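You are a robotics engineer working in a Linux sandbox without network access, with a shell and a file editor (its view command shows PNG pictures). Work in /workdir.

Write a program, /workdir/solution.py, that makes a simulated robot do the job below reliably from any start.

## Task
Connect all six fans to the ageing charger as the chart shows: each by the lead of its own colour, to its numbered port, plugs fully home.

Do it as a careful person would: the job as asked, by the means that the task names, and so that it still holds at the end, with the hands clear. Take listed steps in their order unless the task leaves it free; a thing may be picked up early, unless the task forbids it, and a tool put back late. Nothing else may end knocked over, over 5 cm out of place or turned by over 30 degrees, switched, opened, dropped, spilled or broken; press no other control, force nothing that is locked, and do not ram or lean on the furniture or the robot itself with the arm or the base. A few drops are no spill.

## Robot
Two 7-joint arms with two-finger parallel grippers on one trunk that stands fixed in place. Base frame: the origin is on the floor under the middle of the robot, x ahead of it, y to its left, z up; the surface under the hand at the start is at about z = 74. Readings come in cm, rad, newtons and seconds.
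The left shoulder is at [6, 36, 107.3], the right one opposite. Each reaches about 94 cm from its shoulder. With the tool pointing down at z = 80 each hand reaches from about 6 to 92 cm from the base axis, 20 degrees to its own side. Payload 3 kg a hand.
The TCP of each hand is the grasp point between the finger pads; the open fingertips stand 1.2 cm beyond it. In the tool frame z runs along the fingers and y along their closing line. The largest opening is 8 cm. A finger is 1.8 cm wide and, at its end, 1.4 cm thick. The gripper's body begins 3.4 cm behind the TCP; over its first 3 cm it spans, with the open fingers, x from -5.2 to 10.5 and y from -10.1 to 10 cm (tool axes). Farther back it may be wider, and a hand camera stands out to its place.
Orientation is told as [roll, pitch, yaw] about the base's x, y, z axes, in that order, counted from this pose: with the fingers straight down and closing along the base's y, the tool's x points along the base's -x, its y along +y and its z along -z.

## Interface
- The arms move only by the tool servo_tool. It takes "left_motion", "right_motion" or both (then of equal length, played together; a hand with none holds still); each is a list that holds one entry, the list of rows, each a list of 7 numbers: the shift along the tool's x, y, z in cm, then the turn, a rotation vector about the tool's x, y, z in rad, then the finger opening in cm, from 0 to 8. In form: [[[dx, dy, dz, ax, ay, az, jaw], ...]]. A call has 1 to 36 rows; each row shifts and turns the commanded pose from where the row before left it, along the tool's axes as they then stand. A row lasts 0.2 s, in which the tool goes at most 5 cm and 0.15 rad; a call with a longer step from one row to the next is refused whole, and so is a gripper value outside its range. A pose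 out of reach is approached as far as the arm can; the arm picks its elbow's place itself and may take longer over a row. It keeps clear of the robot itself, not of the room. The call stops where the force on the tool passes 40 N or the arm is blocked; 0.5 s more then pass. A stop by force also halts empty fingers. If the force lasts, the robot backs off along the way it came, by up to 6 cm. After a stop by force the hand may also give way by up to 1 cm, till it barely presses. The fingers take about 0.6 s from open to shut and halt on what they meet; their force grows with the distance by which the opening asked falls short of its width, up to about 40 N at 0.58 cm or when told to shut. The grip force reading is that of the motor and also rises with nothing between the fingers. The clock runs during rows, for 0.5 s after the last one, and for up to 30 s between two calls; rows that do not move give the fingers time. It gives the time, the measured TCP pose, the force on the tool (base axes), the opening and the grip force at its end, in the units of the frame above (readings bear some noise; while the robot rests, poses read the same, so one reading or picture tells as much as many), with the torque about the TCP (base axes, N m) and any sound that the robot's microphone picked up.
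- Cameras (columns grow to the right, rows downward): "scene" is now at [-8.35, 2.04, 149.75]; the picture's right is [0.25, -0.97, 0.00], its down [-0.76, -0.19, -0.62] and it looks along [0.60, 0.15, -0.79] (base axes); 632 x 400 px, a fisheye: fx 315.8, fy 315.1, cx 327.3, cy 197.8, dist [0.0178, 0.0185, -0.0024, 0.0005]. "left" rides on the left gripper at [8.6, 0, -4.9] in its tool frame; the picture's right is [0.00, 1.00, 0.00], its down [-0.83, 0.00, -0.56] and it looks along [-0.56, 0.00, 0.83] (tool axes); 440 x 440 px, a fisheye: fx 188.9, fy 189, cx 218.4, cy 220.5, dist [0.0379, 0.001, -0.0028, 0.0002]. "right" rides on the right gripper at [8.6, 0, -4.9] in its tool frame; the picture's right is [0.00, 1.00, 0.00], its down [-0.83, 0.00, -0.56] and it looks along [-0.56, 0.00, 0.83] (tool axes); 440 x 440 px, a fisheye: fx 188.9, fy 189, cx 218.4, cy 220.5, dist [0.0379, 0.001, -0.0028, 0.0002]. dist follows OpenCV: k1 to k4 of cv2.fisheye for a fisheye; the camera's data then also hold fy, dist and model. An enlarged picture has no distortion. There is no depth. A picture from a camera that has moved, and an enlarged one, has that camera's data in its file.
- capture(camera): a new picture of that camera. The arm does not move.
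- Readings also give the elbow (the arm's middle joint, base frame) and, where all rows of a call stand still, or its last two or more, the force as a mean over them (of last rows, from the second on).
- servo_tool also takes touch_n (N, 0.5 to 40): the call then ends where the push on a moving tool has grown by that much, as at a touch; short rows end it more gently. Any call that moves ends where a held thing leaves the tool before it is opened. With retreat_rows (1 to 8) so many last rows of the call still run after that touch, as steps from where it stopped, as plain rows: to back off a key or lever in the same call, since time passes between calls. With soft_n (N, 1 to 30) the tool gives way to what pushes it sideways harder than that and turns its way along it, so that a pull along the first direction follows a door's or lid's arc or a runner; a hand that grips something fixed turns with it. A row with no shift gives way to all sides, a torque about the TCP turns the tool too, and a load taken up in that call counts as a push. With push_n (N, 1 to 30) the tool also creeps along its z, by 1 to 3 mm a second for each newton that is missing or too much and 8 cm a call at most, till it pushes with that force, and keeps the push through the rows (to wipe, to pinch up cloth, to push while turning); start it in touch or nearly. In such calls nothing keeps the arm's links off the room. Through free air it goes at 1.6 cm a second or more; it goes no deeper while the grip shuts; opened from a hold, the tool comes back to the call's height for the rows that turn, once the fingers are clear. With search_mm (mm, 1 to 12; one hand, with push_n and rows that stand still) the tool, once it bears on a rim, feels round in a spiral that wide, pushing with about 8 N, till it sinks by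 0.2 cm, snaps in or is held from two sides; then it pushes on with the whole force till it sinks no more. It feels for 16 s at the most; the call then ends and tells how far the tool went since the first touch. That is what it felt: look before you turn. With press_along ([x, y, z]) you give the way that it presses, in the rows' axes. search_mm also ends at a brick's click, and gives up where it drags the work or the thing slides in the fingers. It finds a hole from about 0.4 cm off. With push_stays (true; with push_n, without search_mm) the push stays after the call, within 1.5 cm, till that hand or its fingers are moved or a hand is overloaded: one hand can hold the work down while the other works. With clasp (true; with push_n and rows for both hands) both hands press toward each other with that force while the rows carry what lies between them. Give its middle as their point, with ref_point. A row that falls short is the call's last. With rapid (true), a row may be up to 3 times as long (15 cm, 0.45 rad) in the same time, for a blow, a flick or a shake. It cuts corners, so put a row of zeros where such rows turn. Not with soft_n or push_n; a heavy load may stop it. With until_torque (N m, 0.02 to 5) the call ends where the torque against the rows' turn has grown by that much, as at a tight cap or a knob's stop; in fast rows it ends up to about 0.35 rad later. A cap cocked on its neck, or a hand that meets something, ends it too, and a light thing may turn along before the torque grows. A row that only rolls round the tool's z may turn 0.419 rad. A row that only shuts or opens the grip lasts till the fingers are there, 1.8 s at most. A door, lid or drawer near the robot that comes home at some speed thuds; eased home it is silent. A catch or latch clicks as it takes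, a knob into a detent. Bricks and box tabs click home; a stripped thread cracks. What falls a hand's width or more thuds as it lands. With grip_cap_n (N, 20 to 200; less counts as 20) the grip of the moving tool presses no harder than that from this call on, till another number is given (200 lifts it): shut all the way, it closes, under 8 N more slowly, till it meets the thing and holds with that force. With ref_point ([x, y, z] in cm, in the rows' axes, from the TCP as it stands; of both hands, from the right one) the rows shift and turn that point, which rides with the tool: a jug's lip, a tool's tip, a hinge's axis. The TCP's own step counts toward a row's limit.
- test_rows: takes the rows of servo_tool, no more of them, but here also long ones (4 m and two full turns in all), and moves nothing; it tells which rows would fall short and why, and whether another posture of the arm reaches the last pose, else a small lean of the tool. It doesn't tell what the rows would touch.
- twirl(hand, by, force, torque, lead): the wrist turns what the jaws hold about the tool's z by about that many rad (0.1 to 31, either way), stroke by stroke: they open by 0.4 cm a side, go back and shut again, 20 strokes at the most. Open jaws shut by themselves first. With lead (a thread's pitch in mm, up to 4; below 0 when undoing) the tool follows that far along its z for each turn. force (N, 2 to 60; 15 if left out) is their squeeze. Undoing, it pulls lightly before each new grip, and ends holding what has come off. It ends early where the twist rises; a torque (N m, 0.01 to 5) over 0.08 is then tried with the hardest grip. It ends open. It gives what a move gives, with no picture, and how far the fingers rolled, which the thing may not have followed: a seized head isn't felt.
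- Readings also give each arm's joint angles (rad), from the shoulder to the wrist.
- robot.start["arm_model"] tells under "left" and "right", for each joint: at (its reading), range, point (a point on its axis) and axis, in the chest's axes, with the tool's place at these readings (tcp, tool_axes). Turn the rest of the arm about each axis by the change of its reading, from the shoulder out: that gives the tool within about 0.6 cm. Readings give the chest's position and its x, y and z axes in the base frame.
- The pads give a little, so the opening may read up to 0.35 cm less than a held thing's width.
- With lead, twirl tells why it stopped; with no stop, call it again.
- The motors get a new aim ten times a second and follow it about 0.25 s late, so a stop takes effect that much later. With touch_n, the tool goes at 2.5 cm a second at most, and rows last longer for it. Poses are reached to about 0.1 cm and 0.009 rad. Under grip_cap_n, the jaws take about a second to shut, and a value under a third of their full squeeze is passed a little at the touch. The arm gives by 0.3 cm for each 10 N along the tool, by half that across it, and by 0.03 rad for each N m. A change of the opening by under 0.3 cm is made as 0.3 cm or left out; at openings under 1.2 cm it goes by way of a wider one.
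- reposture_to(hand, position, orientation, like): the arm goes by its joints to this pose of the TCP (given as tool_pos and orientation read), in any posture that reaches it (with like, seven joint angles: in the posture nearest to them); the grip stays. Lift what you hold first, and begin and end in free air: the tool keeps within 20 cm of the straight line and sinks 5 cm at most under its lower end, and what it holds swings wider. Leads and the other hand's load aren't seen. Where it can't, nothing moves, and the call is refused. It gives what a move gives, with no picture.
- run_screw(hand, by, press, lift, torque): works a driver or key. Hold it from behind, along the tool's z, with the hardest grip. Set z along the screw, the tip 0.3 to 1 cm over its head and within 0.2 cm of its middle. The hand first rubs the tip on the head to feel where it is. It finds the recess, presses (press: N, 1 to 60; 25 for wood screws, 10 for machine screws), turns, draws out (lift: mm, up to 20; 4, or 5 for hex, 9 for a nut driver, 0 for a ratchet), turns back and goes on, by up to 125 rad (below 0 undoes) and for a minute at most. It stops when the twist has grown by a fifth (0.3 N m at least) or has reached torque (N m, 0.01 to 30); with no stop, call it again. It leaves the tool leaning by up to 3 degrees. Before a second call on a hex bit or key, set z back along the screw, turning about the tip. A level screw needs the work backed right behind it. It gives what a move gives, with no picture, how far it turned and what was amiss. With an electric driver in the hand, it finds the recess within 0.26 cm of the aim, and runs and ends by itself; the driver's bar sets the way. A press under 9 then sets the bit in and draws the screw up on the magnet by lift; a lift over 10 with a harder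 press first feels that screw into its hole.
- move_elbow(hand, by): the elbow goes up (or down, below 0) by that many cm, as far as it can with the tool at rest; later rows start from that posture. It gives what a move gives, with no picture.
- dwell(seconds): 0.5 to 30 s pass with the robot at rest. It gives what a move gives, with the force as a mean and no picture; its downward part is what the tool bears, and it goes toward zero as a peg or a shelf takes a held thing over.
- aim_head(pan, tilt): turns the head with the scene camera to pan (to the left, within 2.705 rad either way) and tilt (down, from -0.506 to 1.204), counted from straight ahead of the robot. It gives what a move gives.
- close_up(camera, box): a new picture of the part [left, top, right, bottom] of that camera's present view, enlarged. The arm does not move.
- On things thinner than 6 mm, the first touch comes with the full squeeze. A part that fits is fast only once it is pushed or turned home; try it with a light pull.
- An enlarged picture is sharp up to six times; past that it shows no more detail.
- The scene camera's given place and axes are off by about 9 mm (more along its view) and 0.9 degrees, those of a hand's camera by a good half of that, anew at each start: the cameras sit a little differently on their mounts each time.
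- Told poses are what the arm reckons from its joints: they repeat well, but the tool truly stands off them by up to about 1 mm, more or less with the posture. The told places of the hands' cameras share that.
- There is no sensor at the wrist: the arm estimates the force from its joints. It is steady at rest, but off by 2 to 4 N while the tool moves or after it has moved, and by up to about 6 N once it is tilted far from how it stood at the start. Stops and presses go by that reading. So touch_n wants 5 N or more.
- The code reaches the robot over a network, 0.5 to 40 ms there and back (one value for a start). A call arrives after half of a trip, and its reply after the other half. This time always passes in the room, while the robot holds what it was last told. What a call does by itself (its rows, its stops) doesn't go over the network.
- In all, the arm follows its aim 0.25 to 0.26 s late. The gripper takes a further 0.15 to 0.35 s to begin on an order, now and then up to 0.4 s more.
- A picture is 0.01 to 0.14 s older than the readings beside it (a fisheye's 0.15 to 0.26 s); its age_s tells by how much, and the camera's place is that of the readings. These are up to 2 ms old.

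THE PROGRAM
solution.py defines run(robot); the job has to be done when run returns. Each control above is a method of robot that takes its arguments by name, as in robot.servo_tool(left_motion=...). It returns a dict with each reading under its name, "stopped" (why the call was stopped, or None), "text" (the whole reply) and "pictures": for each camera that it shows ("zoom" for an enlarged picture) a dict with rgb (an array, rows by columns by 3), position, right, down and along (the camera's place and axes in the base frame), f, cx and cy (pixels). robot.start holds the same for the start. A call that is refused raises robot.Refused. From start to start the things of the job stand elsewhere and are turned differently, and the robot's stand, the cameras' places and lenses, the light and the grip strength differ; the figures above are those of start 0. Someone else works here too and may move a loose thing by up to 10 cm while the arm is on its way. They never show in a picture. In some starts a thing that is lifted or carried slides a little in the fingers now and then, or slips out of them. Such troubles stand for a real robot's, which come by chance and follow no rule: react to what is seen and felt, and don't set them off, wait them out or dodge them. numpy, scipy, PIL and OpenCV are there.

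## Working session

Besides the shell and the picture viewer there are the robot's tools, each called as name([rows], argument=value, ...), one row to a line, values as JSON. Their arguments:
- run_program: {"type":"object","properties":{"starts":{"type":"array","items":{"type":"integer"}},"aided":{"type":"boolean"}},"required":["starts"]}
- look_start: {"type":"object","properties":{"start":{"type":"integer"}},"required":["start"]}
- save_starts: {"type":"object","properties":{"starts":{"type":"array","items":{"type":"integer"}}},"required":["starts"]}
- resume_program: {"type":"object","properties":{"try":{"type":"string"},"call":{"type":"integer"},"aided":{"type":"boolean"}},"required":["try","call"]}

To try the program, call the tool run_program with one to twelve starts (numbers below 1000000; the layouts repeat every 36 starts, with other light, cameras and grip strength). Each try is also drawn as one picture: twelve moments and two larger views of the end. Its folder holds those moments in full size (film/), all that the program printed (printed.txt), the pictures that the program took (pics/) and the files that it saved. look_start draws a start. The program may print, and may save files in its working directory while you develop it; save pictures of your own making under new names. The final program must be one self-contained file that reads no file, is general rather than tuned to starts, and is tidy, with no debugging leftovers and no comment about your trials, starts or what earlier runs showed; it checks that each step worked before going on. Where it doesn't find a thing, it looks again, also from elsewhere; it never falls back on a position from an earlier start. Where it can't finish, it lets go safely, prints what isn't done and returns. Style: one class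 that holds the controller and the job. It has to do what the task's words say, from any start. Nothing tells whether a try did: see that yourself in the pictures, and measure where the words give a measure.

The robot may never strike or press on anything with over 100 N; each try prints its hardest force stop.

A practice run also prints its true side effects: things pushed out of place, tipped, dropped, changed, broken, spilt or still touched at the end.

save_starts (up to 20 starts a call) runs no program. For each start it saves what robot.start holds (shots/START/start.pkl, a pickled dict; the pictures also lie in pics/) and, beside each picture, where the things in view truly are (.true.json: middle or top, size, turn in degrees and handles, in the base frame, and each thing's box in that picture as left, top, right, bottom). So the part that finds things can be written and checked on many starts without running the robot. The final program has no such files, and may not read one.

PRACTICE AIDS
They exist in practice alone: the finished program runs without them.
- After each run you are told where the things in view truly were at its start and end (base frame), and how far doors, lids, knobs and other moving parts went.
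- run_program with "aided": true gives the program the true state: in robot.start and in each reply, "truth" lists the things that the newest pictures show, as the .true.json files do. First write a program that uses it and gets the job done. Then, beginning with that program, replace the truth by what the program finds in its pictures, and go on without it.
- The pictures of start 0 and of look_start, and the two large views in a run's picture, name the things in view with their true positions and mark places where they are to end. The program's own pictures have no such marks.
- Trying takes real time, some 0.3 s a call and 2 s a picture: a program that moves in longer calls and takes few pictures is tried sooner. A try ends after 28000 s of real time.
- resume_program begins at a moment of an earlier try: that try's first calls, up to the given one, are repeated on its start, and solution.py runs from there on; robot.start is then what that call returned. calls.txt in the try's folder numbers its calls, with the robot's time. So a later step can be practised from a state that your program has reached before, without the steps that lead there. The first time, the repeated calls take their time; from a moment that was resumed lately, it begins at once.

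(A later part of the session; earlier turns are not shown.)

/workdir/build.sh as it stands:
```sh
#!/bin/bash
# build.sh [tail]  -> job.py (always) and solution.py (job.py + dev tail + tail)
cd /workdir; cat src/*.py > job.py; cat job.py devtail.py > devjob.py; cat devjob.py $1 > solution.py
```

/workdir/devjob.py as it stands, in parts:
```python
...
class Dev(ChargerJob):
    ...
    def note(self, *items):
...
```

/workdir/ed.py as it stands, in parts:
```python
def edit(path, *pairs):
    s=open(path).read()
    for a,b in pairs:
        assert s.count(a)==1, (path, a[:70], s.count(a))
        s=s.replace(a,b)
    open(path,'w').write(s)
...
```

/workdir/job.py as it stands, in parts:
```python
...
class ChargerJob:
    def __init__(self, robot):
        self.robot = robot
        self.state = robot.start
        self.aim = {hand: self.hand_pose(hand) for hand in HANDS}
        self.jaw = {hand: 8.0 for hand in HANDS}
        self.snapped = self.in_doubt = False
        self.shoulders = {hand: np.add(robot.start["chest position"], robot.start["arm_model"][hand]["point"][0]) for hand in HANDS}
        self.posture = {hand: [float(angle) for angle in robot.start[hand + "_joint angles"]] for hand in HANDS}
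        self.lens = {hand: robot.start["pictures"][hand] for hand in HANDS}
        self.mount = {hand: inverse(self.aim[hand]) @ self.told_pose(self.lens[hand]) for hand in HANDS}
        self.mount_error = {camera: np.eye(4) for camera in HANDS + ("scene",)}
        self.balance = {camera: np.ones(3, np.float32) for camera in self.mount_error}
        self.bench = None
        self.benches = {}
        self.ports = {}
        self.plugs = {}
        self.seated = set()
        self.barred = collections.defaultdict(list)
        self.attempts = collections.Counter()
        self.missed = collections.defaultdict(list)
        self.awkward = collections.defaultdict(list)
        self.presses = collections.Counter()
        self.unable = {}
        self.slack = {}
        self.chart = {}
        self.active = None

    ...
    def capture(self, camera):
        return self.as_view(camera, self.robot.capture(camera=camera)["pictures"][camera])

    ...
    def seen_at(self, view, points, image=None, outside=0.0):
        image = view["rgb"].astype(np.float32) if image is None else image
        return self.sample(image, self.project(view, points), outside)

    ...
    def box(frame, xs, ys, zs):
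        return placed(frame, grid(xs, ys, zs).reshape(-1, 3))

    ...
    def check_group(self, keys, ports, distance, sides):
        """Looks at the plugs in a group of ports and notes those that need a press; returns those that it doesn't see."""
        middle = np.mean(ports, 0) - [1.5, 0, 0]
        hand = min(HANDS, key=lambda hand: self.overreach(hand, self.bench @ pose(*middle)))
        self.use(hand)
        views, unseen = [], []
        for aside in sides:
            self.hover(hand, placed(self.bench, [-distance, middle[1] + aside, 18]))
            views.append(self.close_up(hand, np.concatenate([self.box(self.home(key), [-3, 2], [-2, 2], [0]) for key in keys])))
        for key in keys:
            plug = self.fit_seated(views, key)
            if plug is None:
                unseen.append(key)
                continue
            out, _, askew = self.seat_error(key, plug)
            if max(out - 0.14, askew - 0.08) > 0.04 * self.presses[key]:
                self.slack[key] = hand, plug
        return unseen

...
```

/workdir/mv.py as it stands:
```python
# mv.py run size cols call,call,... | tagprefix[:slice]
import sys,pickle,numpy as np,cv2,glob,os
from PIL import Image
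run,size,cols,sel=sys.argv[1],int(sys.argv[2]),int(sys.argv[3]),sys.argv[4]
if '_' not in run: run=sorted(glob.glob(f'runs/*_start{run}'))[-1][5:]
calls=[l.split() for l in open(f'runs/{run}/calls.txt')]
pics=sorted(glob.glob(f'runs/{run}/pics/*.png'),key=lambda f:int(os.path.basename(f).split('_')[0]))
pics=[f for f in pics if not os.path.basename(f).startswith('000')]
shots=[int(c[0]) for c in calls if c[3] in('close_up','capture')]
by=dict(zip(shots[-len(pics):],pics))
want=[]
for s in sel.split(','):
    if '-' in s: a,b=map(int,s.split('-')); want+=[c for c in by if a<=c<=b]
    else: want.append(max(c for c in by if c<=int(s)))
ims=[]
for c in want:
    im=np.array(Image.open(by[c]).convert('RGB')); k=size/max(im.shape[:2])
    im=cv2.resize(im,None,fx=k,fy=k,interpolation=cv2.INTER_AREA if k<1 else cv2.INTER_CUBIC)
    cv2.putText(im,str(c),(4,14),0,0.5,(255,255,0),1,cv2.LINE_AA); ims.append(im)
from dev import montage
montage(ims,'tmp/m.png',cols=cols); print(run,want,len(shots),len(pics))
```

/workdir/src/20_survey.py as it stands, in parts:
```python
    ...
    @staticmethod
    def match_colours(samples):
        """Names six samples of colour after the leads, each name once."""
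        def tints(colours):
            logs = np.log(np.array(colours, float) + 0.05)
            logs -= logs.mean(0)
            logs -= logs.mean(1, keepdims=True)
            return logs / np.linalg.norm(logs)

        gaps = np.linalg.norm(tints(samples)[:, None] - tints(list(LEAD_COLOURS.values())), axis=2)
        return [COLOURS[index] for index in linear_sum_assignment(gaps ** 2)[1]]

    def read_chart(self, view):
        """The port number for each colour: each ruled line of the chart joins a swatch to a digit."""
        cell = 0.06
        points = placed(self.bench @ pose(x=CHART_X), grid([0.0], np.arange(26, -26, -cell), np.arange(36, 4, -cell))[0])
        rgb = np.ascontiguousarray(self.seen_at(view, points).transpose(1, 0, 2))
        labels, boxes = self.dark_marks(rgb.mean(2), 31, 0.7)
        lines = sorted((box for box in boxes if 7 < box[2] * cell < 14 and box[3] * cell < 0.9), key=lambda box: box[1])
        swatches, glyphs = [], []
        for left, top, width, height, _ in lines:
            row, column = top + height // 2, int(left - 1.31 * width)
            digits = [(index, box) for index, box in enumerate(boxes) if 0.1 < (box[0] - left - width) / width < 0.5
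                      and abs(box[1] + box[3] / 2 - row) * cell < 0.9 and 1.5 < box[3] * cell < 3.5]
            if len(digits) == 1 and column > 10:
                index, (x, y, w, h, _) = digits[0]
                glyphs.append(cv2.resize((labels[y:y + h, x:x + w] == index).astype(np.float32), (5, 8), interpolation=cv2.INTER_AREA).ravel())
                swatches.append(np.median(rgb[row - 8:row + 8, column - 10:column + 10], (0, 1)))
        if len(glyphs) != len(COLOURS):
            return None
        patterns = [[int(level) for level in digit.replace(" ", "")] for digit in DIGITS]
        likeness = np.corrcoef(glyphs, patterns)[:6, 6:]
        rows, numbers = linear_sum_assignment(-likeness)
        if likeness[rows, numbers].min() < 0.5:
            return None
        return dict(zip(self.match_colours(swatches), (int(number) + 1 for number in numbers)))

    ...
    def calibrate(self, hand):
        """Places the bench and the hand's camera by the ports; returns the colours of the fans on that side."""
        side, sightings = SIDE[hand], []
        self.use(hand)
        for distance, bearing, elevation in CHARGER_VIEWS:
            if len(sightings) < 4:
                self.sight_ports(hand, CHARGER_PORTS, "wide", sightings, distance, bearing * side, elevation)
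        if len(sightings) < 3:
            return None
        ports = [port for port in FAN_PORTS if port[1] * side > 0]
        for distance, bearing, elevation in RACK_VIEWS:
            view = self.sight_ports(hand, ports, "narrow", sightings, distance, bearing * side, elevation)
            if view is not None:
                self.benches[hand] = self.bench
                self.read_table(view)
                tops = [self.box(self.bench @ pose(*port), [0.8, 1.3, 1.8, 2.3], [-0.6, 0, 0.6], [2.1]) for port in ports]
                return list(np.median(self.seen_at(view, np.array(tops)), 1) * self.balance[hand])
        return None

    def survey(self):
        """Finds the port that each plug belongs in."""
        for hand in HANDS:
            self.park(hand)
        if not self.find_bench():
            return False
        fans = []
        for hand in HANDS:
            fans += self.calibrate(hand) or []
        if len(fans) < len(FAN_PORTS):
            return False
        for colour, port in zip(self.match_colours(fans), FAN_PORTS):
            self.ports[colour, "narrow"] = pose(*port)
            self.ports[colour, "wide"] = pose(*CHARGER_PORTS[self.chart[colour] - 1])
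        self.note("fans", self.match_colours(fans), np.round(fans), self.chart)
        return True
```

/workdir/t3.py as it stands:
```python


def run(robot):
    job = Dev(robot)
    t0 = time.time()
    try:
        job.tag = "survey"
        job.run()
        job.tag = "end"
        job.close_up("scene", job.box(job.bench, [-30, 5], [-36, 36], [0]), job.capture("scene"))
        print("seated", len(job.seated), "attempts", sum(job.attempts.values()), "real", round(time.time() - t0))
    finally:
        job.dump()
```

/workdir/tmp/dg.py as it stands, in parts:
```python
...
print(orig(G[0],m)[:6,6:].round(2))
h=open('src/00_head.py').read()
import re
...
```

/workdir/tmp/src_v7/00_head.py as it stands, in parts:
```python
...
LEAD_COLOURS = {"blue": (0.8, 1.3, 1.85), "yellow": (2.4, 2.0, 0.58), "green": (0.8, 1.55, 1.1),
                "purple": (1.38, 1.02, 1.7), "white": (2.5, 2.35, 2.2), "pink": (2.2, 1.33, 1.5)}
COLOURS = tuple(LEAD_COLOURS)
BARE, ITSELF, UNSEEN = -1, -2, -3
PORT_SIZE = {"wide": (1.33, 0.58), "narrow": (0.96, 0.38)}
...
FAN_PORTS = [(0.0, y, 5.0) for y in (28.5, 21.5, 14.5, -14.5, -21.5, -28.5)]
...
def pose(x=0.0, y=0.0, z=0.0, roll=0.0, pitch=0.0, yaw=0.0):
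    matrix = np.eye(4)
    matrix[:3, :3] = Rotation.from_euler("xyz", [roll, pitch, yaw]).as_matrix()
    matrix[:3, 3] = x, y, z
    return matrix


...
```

```bash
cd /workdir; python3 - <<'EOF'
from ed import *
edit('src/00_head.py',
("COLOURS = tuple(LEAD_COLOURS)\n","""FAN_COLOURS = {"blue": (0.95, 1.01, 1.04), "yellow": (1.24, 1.08, 0.67), "green": (0.94, 1.08, 0.99),
               "purple": (1.01, 0.96, 1.03), "white": (1.04, 1.0, 0.96), "pink": (1.19, 0.91, 0.9)}
COLOURS = tuple(LEAD_COLOURS)
"""))
edit('src/20_survey.py',
("""    def match_colours(samples):
        \"\"\"Names six samples of colour after the leads, each name once.\"\"\"""","""    def match_colours(samples, palette):
        \"\"\"Names six samples of colour after a palette, each name once.\"\"\""""),
("tints(list(LEAD_COLOURS.values()))","tints([palette[colour] for colour in COLOURS])"),
("self.match_colours(swatches)","self.match_colours(swatches, LEAD_COLOURS)"),
("zip(self.match_colours(fans), FAN_PORTS)","zip(self.match_colours(fans, FAN_COLOURS), FAN_PORTS)"),
('self.note("fans", self.match_colours(fans),','self.note("fans", self.match_colours(fans, FAN_COLOURS),'),
("""                tops = [self.box(self.bench @ pose(*port), [0.8, 1.3, 1.8, 2.3], [-0.6, 0, 0.6], [2.1]) for port in ports]
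                return list(np.median(self.seen_at(view, np.array(tops)), 1) * self.balance[hand])""",
"""                faces = [self.box(self.bench @ pose(*port), [0], np.linspace(-0.9, 0.9, 10), np.linspace(-1.3, -0.7, 5)) for port in ports]
                return list(np.median(self.seen_at(view, np.array(faces)), 1) * self.balance[hand])"""))
EOF
./build.sh t3.py; python3 brief.py 042_start154 042_start85
```

```text
## 042_start154
#140 blue N L s1.00 @-4.1 25.5 0.4 rpy 0.1 0.0 -0.4 | g 2.1 -1.8 0.1 INDIRECT anchor -22 34 18 w1.12 | lay -8.8 31.8 -0.2
#273 green W L s1.00 @-4.5 4.7 0.4 rpy 0.0 0.0 0.9 | g 4.5 -3.0 0.1 INDIRECT skew-0.9 anchor -8 0 6 entry 0.0 0.0 [#295 stop row 4 ( touch 7] down -0.02 -0.05 0.84
#299 green W L s0.99 @-4.5 4.7 0.4 rpy 0.1 0.0 0.9 | g 5.0 -5.0 0.1 INDIRECT skew-0.7 anchor -9 -1 6 entry 0.5 1.5 w0.20 | lay -13.7 1.2 0.9
#328 green W L s0.99 @-8.3 5.2 1.2 rpy 1.5 0.3 0.7 | g 2.0 -0.5 0.6 INDIRECT skew0.3 anchor -12 0 6 tangled w0.79 | lay -18.9 16.8 1.2
#384 green W L s0.99 @-17.3 17.7 0.9 rpy -0.1 0.3 2.1 | g 3.2 -0.5 0.6 INDIRECT skew-0.8 anchor -18 1 18 entry -0.0 0.0 w2.84 | lay -20.7 18.8 1.2
#454 pink W R s0.87 @-3.6 -30.4 0.4 rpy 0.0 0.0 -0.1 | g 3.7 -4.0 0.1 INDIRECT anchor -22 -36 18 entry 0.5 -2.0 w0.22 unhook-4.5 | lay -11.3 -27.6 0.5
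#481 pink W R s0.92 @-6.1 -28.5 1.3 rpy -0.5 0.4 -0.0 | g 2.0 -0.5 0.9 INDIRECT skew-0.2 anchor -23 -36 18 tangled entry -0.0 -2.5 [#502 stop row 5 ( LIMIT 7] down 0.05 -0.05 0.74
#506 pink W R s0.95 @-4.7 -25.4 1.3 rpy -0.2 0.6 0.2 | g 2.1 -1.8 1.8 INDIRECT skew-0.1 anchor -22 -33 18 entry -0.0 1.5
#532 pink W R s0.90 @-4.4 -27.7 1.3 rpy -0.5 0.4 -0.1 | g 3.3 -3.0 2.5 INDIRECT anchor -22 -33 18 tangled entry -1.0 0.0 w0.31 unhook-4.5 [#551 heard pop] | lay -14.6 -13.1 1.2 
     #576 seat pink n s0.09 0.08 -0.08 0.06 -0.02 0.08 
     #576 seat pink n s0.04 -0.62 -0.14 0.13 -0.02 -0.02 
     #580 seat pink n s0.08 -0.20 0.01 0.00 -0.04 -0.01 
     #580 seat pink n s0.08 -0.34 0.04 -0.09 0.12 0.01
#580 pink N R s0.65 @-11.2 -15.1 1.1 rpy 1.4 0.4 -0.9 | g 2.1 -1.8 1.2 INDIRECT anchor -24 -26 18 tangled w0.64 unhook-1.4 | lay -23.2 -3.4 1.2
#605 pink W R s0.90 @-19.9 -5.2 0.8 rpy -0.2 -0.2 0.8 | g 1.3 -1.8 0.2 w1.50 | h s0.86 1.58 -1.05 rpy 0.01 0.02 -0.01 | p -0.75 -0.75 12N FAIL | h s0.86 1.63 -1.04 rpy 0.02 0.01 -0.04 | p -0.51 -0.02 21N ok
#644 pink N R s0.62 @-12.5 -10.2 3.3 rpy -1.3 0.3 -2.5 | g 2.8 -0.5 2.9 INDIRECT skew-0.1 anchor -1 -2 13 tangled entry 0.0 1.5
#676 pink N
#685 pink N R s0.74 @-19.5 -14.9 0.7 rpy 1.5 -0.2 -2.8 | g 4.5 0.9 0.7 INDIRECT skew-0.1 anchor -3 -4 18 tangled entry -1.0 2.0
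#708 green W [#714 fell short right [ 4.578 -1.528 -0.508] [ 0. -0. 0.001] [-0.8 -0.2 -0.2]] R s0.99 @-19.1 18.5 0.9 rpy -0.3 0.2 2.2 | g 0.0 -1.8 0.8 entry -2.0 -0.0 [#719 fell short right [-1.748 0.018 1.551] [ 0.001 -0.015 -0.03 ] [-0.3 -1.4 -0.]
#723 pink N
#732 green W R s0.94 @-19.1 18.5 0.9 rpy -0.3 0.2 2.2 | g 2.0 -0.5 0.5 INDIRECT anchor -17 2 18 w1.65 | lay -25.4 17.5 1.2
#753 pink N R s0.67 @-20.3 -12.9 4.0 rpy 1.5 0.2 -2.8 | g 2.3 -1.8 3.8 INDIRECT anchor -1 -4 18 tangled entry -1.0 0.0 w0.22 unhook-3.7 | lay -26.2 -8.3 -1.2 [#775 fell short right [ 0.155 -0.035 3.53 ] [-0.002 -0.004 0.007] [-0.8 -1.5 -1.]
#780 green W [#786 fell short right [ 2.466 -0.784 -0.225] [ 0.004 0.005 -0.003] [-1.1 -1.1 0.] R s0.97 @-25.4 18.1 0.9 rpy -1.3 -0.0 1.8 | g 2.1 0.2 0.1 INDIRECT anchor -10 10 18 tangled w0.79 | lay -30.7 23.9 1.2 [#798 fell short right [-2.861 -5.491 4.17 ] [-0.002 -0.014 0.463] [ 0.3 -2.2 -0.]
#802 pink N
#811 green W R s0.94 @-26.6 17.7 0.9 rpy -1.3 -0.0 2.0 | g 2.0 -0.5 0.1 INDIRECT anchor -10 10 18 tangled w0.79 | lay -31.2 23.5 1.2
#834 pink N [#835 heard thud] R s0.74 @-16.7 -7.9 1.3 rpy -1.4 0.4 -2.7 | g 2.5 -1.8 1.5 INDIRECT skew-0.4 anchor -1 -3 16 tangled entry -2.0 0.0 w0.24 unhook-0.8 | lay -25.6 -5.0 -1.2 [#855 stop row 34 (right hand): the held thing left the tool; the comm]
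#860 green W [#862 fell short right [ 1.006 -3.907 -0.26 ] [-0.001 0.014 0.032] [-0.7 -2.2 -1.] [#865 fell short right [ 2.629 -2.436 -4.855] [-0.001 0.014 0.032] [-0.7 -2.2 -1.] R s0.95 @-27.4 16.6 0.7 rpy -1.5 -0.0 2.2 | g 2.0 -0.5 0.1 INDIRECT anchor -10 12 18 tangled w0.79 | lay -31.4 25.5 1.2 [#883 fell short right [-4.906 -5.087 4.18 ] [-0.005 -0.009 0.66 ] [-0.8 -1.4 -0.]
#887 pink N R s0.37 @-16.4 -6.6 2.0 rpy -1.6 0.7 2.9
#900 green W R s0.95 @-29.1 17.0 0.8 rpy -1.6 -0.0 2.1 | g 2.0 -0.5 0.1 INDIRECT anchor -12 12 18 tangled w0.79 | lay -31.7 26.3 1.2
#958 pink N R s0.96 @-13.2 -13.9 0.7 rpy 1.2 -0.0 3.1 | g 3.0 -1.2 0.1 INDIRECT skew-0.3 anchor -19 -0 18 tangled entry 0.0 -0.0 w0.64 | lay -14.2 -23.6 -1.2
#988 pink N R s1.00 @-13.8 -24.7 1.2 rpy -1.4 0.5 -0.8 | g 2.0 -0.5 0.8 INDIRECT anchor -9 -7 18 tangled w0.64 | lay -16.4 -30.8 -1.2
#1009 pink N R s0.97 @-16.2 -31.1 1.2 rpy 1.5 0.5 -1.2 | g 2.0 -0.5 0.8 INDIRECT anchor -10 -13 18 tangled w0.64 | lay -18.4 -36.3 -1.2
#1030 pink N R s0.94 @-17.0 -34.1 0.7 rpy -0.0 0.3 -2.3 | g 0.6 -0.8 0.7 skew0.3 w1.10 | h s1.00 0.83 -0.95 rpy 0.00 -0.03 0.00 | p 0.22 0.22 14N ok [press bluw 0.12]
## 042_start85
#140 white N R s0.92 @-9.9 -15.4 0.5 rpy 0.0 0.1 -0.1 | g 2.6 0.9 0.2 INDIRECT skew-0.3 anchor -28 -22 18 entry 0.0 -1.0 w1.10 | lay -7.6 -19.9 0.1
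#249 yellow W L s0.99 @-12.4 13.9 0.4 rpy -0.1 0.0 0.2 | g 2.8 -0.5 0.4 INDIRECT anchor -27 22 18 w1.49 | lay -10.0 18.3 -0.2
#389 blue W L s0.95 @-8.3 27.2 0.5 rpy -0.0 0.0 -0.3 | g 0.0 -1.8 0.1 entry 0.0 0.0 w1.51 | h s1.00 1.79 -0.87 rpy -0.00 -0.00 0.01 | p 0.06 0.06 17N ok [press whiw 0.09] [press grew -0.68]
```

View /workdir/runs/042_start154/film.png

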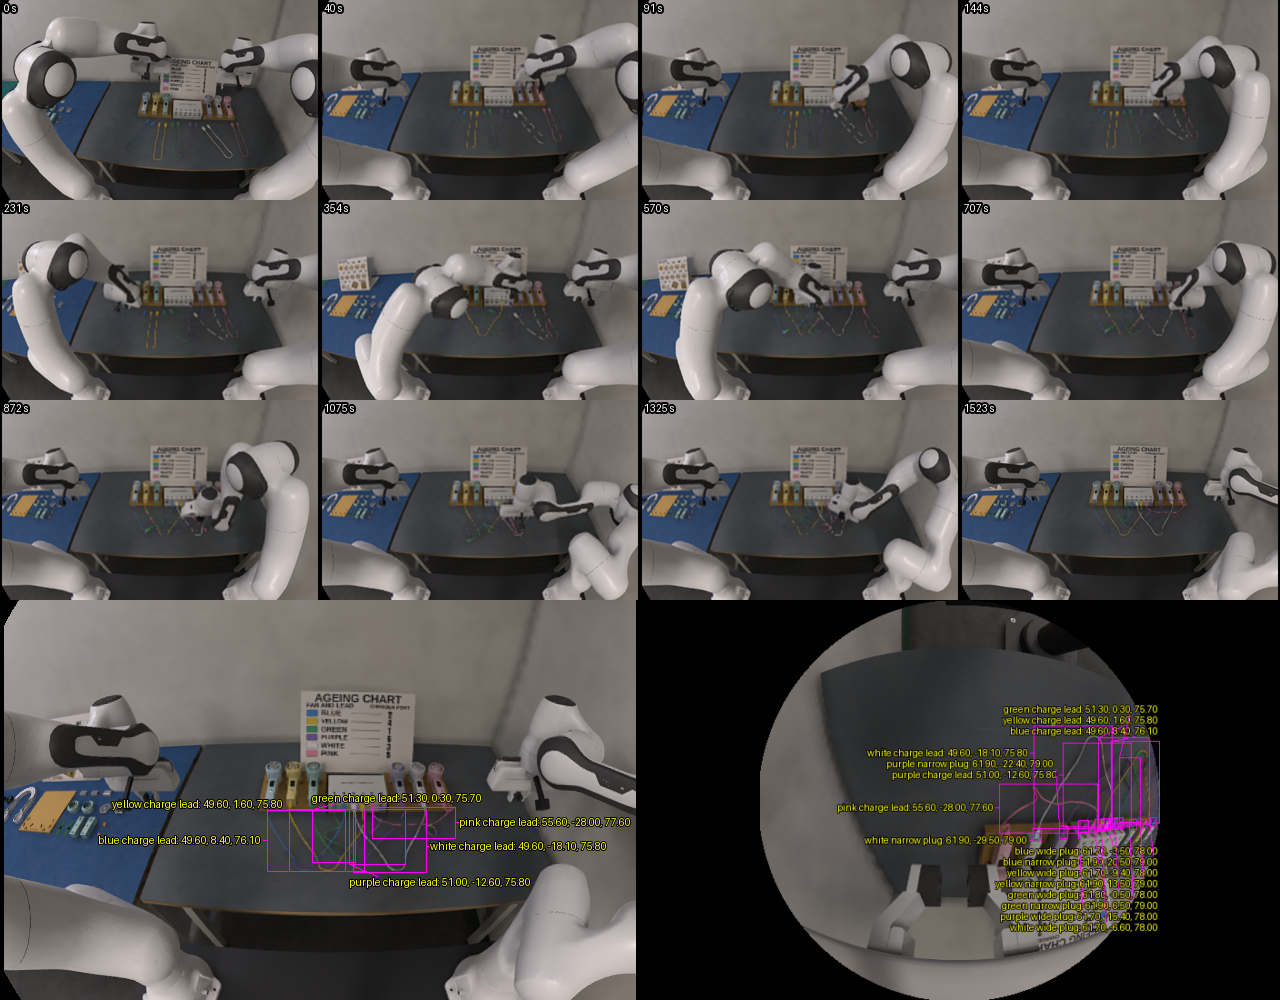

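```bash
cd /workdir; awk '{split($2,a,"#"); if (a[2]>=481 && a[2]<=506) print}' runs/042_start154/notes.txt | cut -c1-260; grep -E "^ *(49[5-9]|50[0-5]) " runs/042_start154/calls.txt | cut -c1-400; python3 mv.py 042_start154 400 4 481-510
```

```text
627 #481 pads [0. 0.]
627 #481 ===== ('pink', 'wide') 138.79 136.99
637 #491 inspect ('pink', 'wide') right 0.919 [ -6.089 -28.452   1.31 ] [-0.529  0.434 -0.03 ]
637 #491 grip (np.float64(2.01), -0.5, np.float64(0.89), np.float64(2.59), False, array([ 0.572, -0.371, -0.23 ]))
640 #493 anchor [-23.25 -35.5 ] 18.0 True
640 #493 entry [-0.  -2.5]
652 #502 stopped stopped in row 5 ( LIMIT 7
652 #502 down [-0.038  0.088 -0.009] [ 0.049 -0.046  0.738]
656 #506 pads [0. 0.]
656 #506 ===== ('pink', 'wide') 138.79 135.4
495 643.6 s servo_tool
496 645.1 s servo_tool
497 646.5 s servo_tool
498 647.5 s servo_tool
499 648.6 s servo_tool
500 649.7 s servo_tool
501 650.6 s servo_tool
502 652.1 s servo_tool
503 653.2 s servo_tool
504 654.5 s servo_tool
505 655.8 s servo_tool
042_start154 [481, 483, 485, 487, 489, 491, 493, 506, 508, 510] 299 299
```

View /workdir/tmp/m.png

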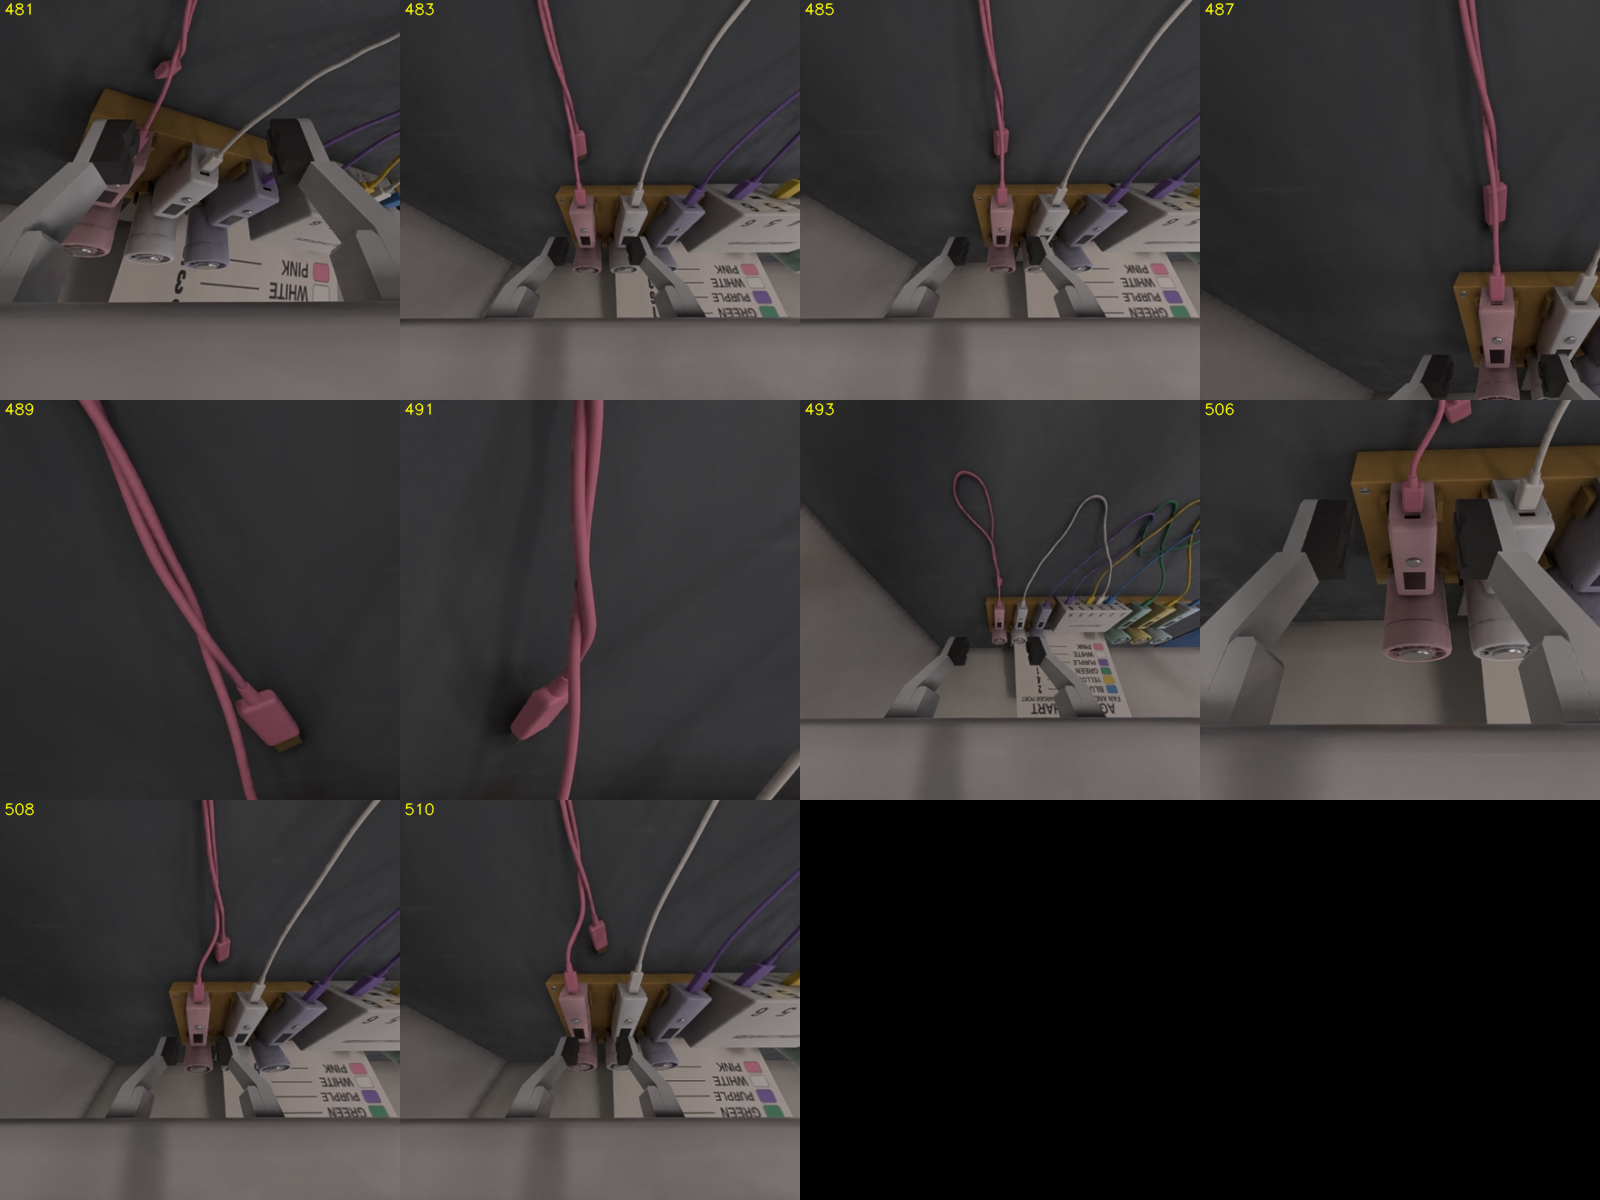

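```bash
cd /workdir; cat > t9.py <<'EOF'


def run(robot):
    job = Dev(robot) if False else None
    st = robot.start
    print(st["right_tool_pos"], st["right_orientation"], st["right_ft_force"], st["right_grip_width"])
    jaw = st["right_grip_width"]
    for cam in ("right", "scene"):
        robot.capture(camera=cam)
    r = robot.servo_tool(right_motion=[[[0, 0, 0.19, 0, 0, 0, 2.59]] * 6], touch_n=7)
    print(r["text"])
    robot.capture(camera="right")
EOF
./build.sh t9.py
```

```text
(no output)
```

resume_program(try="runs/042_start154", call=501)

```text
start 154: the program ran to its end; ended at 652 s after 4 calls; force stops 0; side effects: ageing pink lead a is still touched; ageing pink lead is still touched; picture: runs/043_start154/film.png
truly, at the start (base frame, cm): blue charge lead middle [45.5, 21.7, 74.2]; blue wide plug middle [57.1, 13.9, 74.4], turned -116.0 degrees; blue narrow plug middle [58.8, 17.5, 74.4], turned -116.0 degrees; yellow charge lead middle [43.0, 8.3, 74.2]; yellow wide plug middle [56.7, 5.8, 74.4], turned -92.0 degrees; yellow narrow plug middle [56.8, 9.7, 74.4], turned -92.0 degrees; green charge lead middle [44.1, -1.9, 74.3]; green wide plug middle [58.2, -2.3, 74.4], turned -86.0 degrees; green narrow plug middle [57.3, 1.4, 74.4], turned -74.0 degrees; purple charge lead middle [45.0, -8.0, 74.2]; purple wide plug middle [58.2, -9.9, 74.4], turned -93.0 degrees; purple narrow plug middle [57.9, -13.7, 74.4], turned -101.0 degrees; white charge lead middle [44.2, -27.0, 74.2]; white wide plug middle [55.1, -18.4, 74.4], turned -60.0 degrees; white narrow plug middle [57.1, -21.8, 74.4], turned -60.0 degrees; pink charge lead middle [45.5, -41.6, 74.2]
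truly, at the end (base frame, cm): blue charge lead middle [49.6, 9.1, 76.0]; blue wide plug middle [61.7, -3.5, 78.0], turned -90.0 degrees; blue narrow plug middle [61.9, 20.5, 79.0], turned -90.0 degrees; yellow charge lead middle [49.7, 1.4, 75.9]; yellow wide plug middle [61.7, -9.6, 78.0], turned -88.0 degrees; yellow narrow plug middle [61.9, 13.5, 79.0], turned -90.0 degrees; green charge lead middle [48.2, 1.0, 75.4]; green wide plug middle [43.8, 10.6, 74.9], turned 37.0 degrees; green narrow plug middle [61.9, 6.5, 79.0], turned -90.0 degrees; purple charge lead middle [51.0, -12.8, 76.0]; purple wide plug middle [61.8, -15.5, 78.0], turned -90.0 degrees; purple narrow plug middle [61.9, -22.5, 79.0], turned -90.0 degrees; white charge lead middle [49.4, -18.3, 76.1]; white wide plug middle [61.7, -6.6, 78.0], turned -86.0 degrees; white narrow plug middle [61.9, -29.5, 79.0], turned -90.0 degrees; pink charge lead middle [48.6, -35.8, 75.8]
[56.39, -36.57, 77.4] [0.0, -0.004, -0.033] [-0.3, -1.4, -0.2] 2.53
t: 652.4
left_tool_pos: [44.05, 46.96, 100.07]
left_orientation: [0.005, -0.005, 0.0]
left_ft_force: [0.0, -0.1, -2.0]
left_moment: [-0.07, -0.04, -0.1]
left_grip_width: 1.83
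left_grip_force: 0.1
left_joint angles: [0.316, -0.442, -0.602, 2.648, -0.323, 0.887, -0.031]
left_elbow: [0.49, 42.69, 138.81]
right_tool_pos: [56.4, -36.56, 76.81]
right_orientation: [0.0, -0.004, -0.033]
right_ft_force: [-1.2, -1.0, -0.2]
right_moment: [0.08, -0.14, 0.13]
right_grip_width: 2.55
right_grip_force: 0.2
right_joint angles: [0.084, 0.482, -0.077, 2.347, 0.119, 0.312, -0.065]
right_elbow: [27.9, -34.79, 131.51]
right joints allow a turn about the tool's z of: [2.793, -4.363]
chest position: [-0.01, 0.0, 107.3]
chest axes: [[1.0, 0.0, 0.0001], [0.0, 1.0, 0.0], [-0.0001, 0.0, 1.0]]
head pan, tilt: [0.0, 0.798]
stopped in row 6 (right hand): the force on the tool changed by as much as was asked; the commanded pose now lies on the row's line, as far along as the tool got
```

```bash
cd /workdir; for r in runs/037* runs/038* runs/042*; do echo $r $(grep "=====" $r/notes.txt | awk '{l=$(NF-1); r=$NF; if(ml==""||l<ml)ml=l; if(mr==""||r<mr)mr=r} END{print ml, mr, NR}') $(grep -c "fell short" $r/notes.txt) $(grep -c TROUBLE $r/notes.txt) $(grep -c reposture $r/calls.txt); done; grep -E "=====|fell short" runs/042_start154/notes.txt | tail -32 | cut -c1-150; grep -E "reposture|move_elbow" runs/042_start154/calls.txt
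```

```text
runs/037_start38 122.8 122.99 15 0 0 0
runs/037_start40 128.41 130.11 14 0 0 0
runs/037_start41 139.48 119.2 19 0 0 0
runs/037_start43 120.49 125.61 15 0 0 0
runs/037_start44 123.89 119.9 12 0 0 0
runs/037_start46 123.89 128.4 19 0 0 0
runs/037_start48 125.4 110.62 23 4 4 0
runs/037_start51 118.72 118.41 16 0 0 0
runs/038_start42 121.7 132.59 12 0 0 0
runs/038_start45 125.4 121.09 12 0 0 0
runs/038_start47 126.48 127.29 13 0 0 0
runs/038_start50 122.4 124.09 13 0 0 0
runs/038_start52 120.1 128.7 14 0 0 0
runs/038_start53 126.6 127.38 16 0 0 0
runs/038_start72 126.3 127.21 13 0 0 0
runs/038_start73 120.19 129.71 13 0 0 0
runs/038_start75 115.31 118.78 12 0 0 0
runs/038_start82 125.3 124.8 31 0 0 0
runs/038_start84 125.6 111.31 18 1 0 0
runs/038_start85 0 0 0 0
runs/042_start112 128.39 130.09 14 0 0 0
runs/042_start116 124.22 119.49 12 0 0 0
runs/042_start122 122.59 123.9 13 0 0 0
runs/042_start123 118.19 118.19 15 0 0 0
runs/042_start125 122.89 127.61 18 0 0 0
runs/042_start153 125.1 121.51 12 0 0 0
runs/042_start154 124.1 104.62 40 8 0 0
runs/042_start181 120.09 127.51 12 0 0 0
runs/042_start192 128.41 125.49 15 0 0 0
runs/042_start196 119.99 128.9 13 0 0 0
runs/042_start219 114.81 118.5 12 0 0 0
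runs/042_start85 118.6 119.11 14 0 0 0
627 #481 ===== ('pink', 'wide') 138.79 136.99
656 #506 ===== ('pink', 'wide') 138.79 135.4
685 #532 ===== ('pink', 'wide') 138.79 135.4
752 #580 ===== ('pink', 'narrow') 138.81 134.32
789 #605 ===== ('pink', 'wide') 138.81 137.9
840 #644 ===== ('pink', 'narrow') 138.81 132.51
881 #676 ===== ('pink', 'narrow') 138.79 136.21
894 #685 ===== ('pink', 'narrow') 138.79 139.48
925 #708 ===== ('green', 'wide') 138.81 134.71
936 #714 fell short right [ 4.578 -1.528 -0.508] [ 0.    -0.     0.001] [-0.8 -0.2 -0.2]
945 #719 fell short right [-1.748  0.018  1.551] [ 0.001 -0.015 -0.03 ] [-0.3 -1.4 -0.2]
948 #723 ===== ('pink', 'narrow') 138.81 107.2
959 #732 ===== ('green', 'wide') 138.8 115.9
993 #753 ===== ('pink', 'narrow') 138.9 132.51
1036 #775 fell short right [ 0.155 -0.035  3.53 ] [-0.002 -0.004  0.007] [-0.8 -1.5 -1.7]
1040 #780 ===== ('green', 'wide') 138.89 139.0
1048 #786 fell short right [ 2.466 -0.784 -0.225] [ 0.004  0.005 -0.003] [-1.1 -1.1  0.1]
1068 #798 fell short right [-2.861 -5.491  4.17 ] [-0.002 -0.014  0.463] [ 0.3 -2.2 -0.5]
1071 #802 ===== ('pink', 'narrow') 138.91 104.7
1081 #811 ===== ('green', 'wide') 138.91 116.6
1119 #834 ===== ('pink', 'narrow') 138.9 131.3
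1162 #860 ===== ('green', 'wide') 138.9 134.2
1166 #862 fell short right [ 1.006 -3.907 -0.26 ] [-0.001  0.014  0.032] [-0.7 -2.2 -1.4]
1168 #865 fell short right [ 2.629 -2.436 -4.855] [-0.001  0.014  0.032] [-0.7 -2.2 -1.5]
1195 #883 fell short right [-4.906 -5.087  4.18 ] [-0.005 -0.009  0.66 ] [-0.8 -1.4 -0.4]
1198 #887 ===== ('pink', 'narrow') 138.9 104.62
1214 #900 ===== ('green', 'wide') 138.9 117.11
1254 #925 ===== ('green', 'wide') 138.9 129.39
1300 #958 ===== ('pink', 'narrow') 138.9 124.51
1348 #988 ===== ('pink', 'narrow') 138.9 136.79
1378 #1009 ===== ('pink', 'narrow') 138.91 137.89
1408 #1030 ===== ('pink', 'narrow') 138.91 138.3
```

```bash
cd /workdir; cat build.sh; cat > mkfinal.py <<'EOF'
import re, ast, subprocess, glob
text = "".join(open(f).read() for f in sorted(glob.glob("src/*.py")))
lines = [l for l in text.split("\n") if not re.match(r"\s*self\.note\(", l)]
text = "\n".join(lines).rstrip("\n") + "\n\n\ndef run(robot):\n    ChargerJob(robot).run()\n"
tree = ast.parse(text)
open("final.py", "w").write(text)
assert "note" not in re.sub(r"notes those", "", text)
# unused locals, constants, methods, attributes
for fn in ast.walk(tree):
    if isinstance(fn, ast.FunctionDef):
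        stores = {n.id for n in ast.walk(fn) if isinstance(n, ast.Name) and isinstance(n.ctx, ast.Store)} | {a.arg for a in fn.args.args}
        loads = {n.id for n in ast.walk(fn) if isinstance(n, ast.Name) and isinstance(n.ctx, ast.Load)}
        if stores - loads - {"_"}: print(fn.name, "unused", stores - loads - {"_"})
        if fn.name not in ("__init__",) and len(re.findall(r"\b" + fn.name + r"\b", text)) < 2: print("method unused", fn.name)
for name in set(re.findall(r"\b[A-Z][A-Z_]{2,}\b", text)):
    if len(re.findall(r"\b" + name + r"\b", text)) < 2: print("const", name)
for name in set(re.findall(r"self\.(\w+)", text)):
    if len(re.findall(r"self\." + name + r"\b", text)) < 2 and f"def {name}(" not in text: print("attr", name)
print(len(text.split("\n")), "lines; longest", max(map(len, text.split("\n"))), "; over 130:", sum(len(l) > 130 for l in text.split("\n")))
EOF
python3 mkfinal.py; ./build.sh t3.py
```

```text
#!/bin/bash
# build.sh [tail]  -> job.py (always) and solution.py (job.py + dev tail + tail)
cd /workdir; cat src/*.py > job.py; cat job.py devtail.py > devjob.py; cat devjob.py $1 > solution.py
const TM_CCORR
const MORPH_CLOSE
const INTER_AREA
const TCP
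const INTER_LINEAR
1350 lines; longest 162 ; over 130: 34
```

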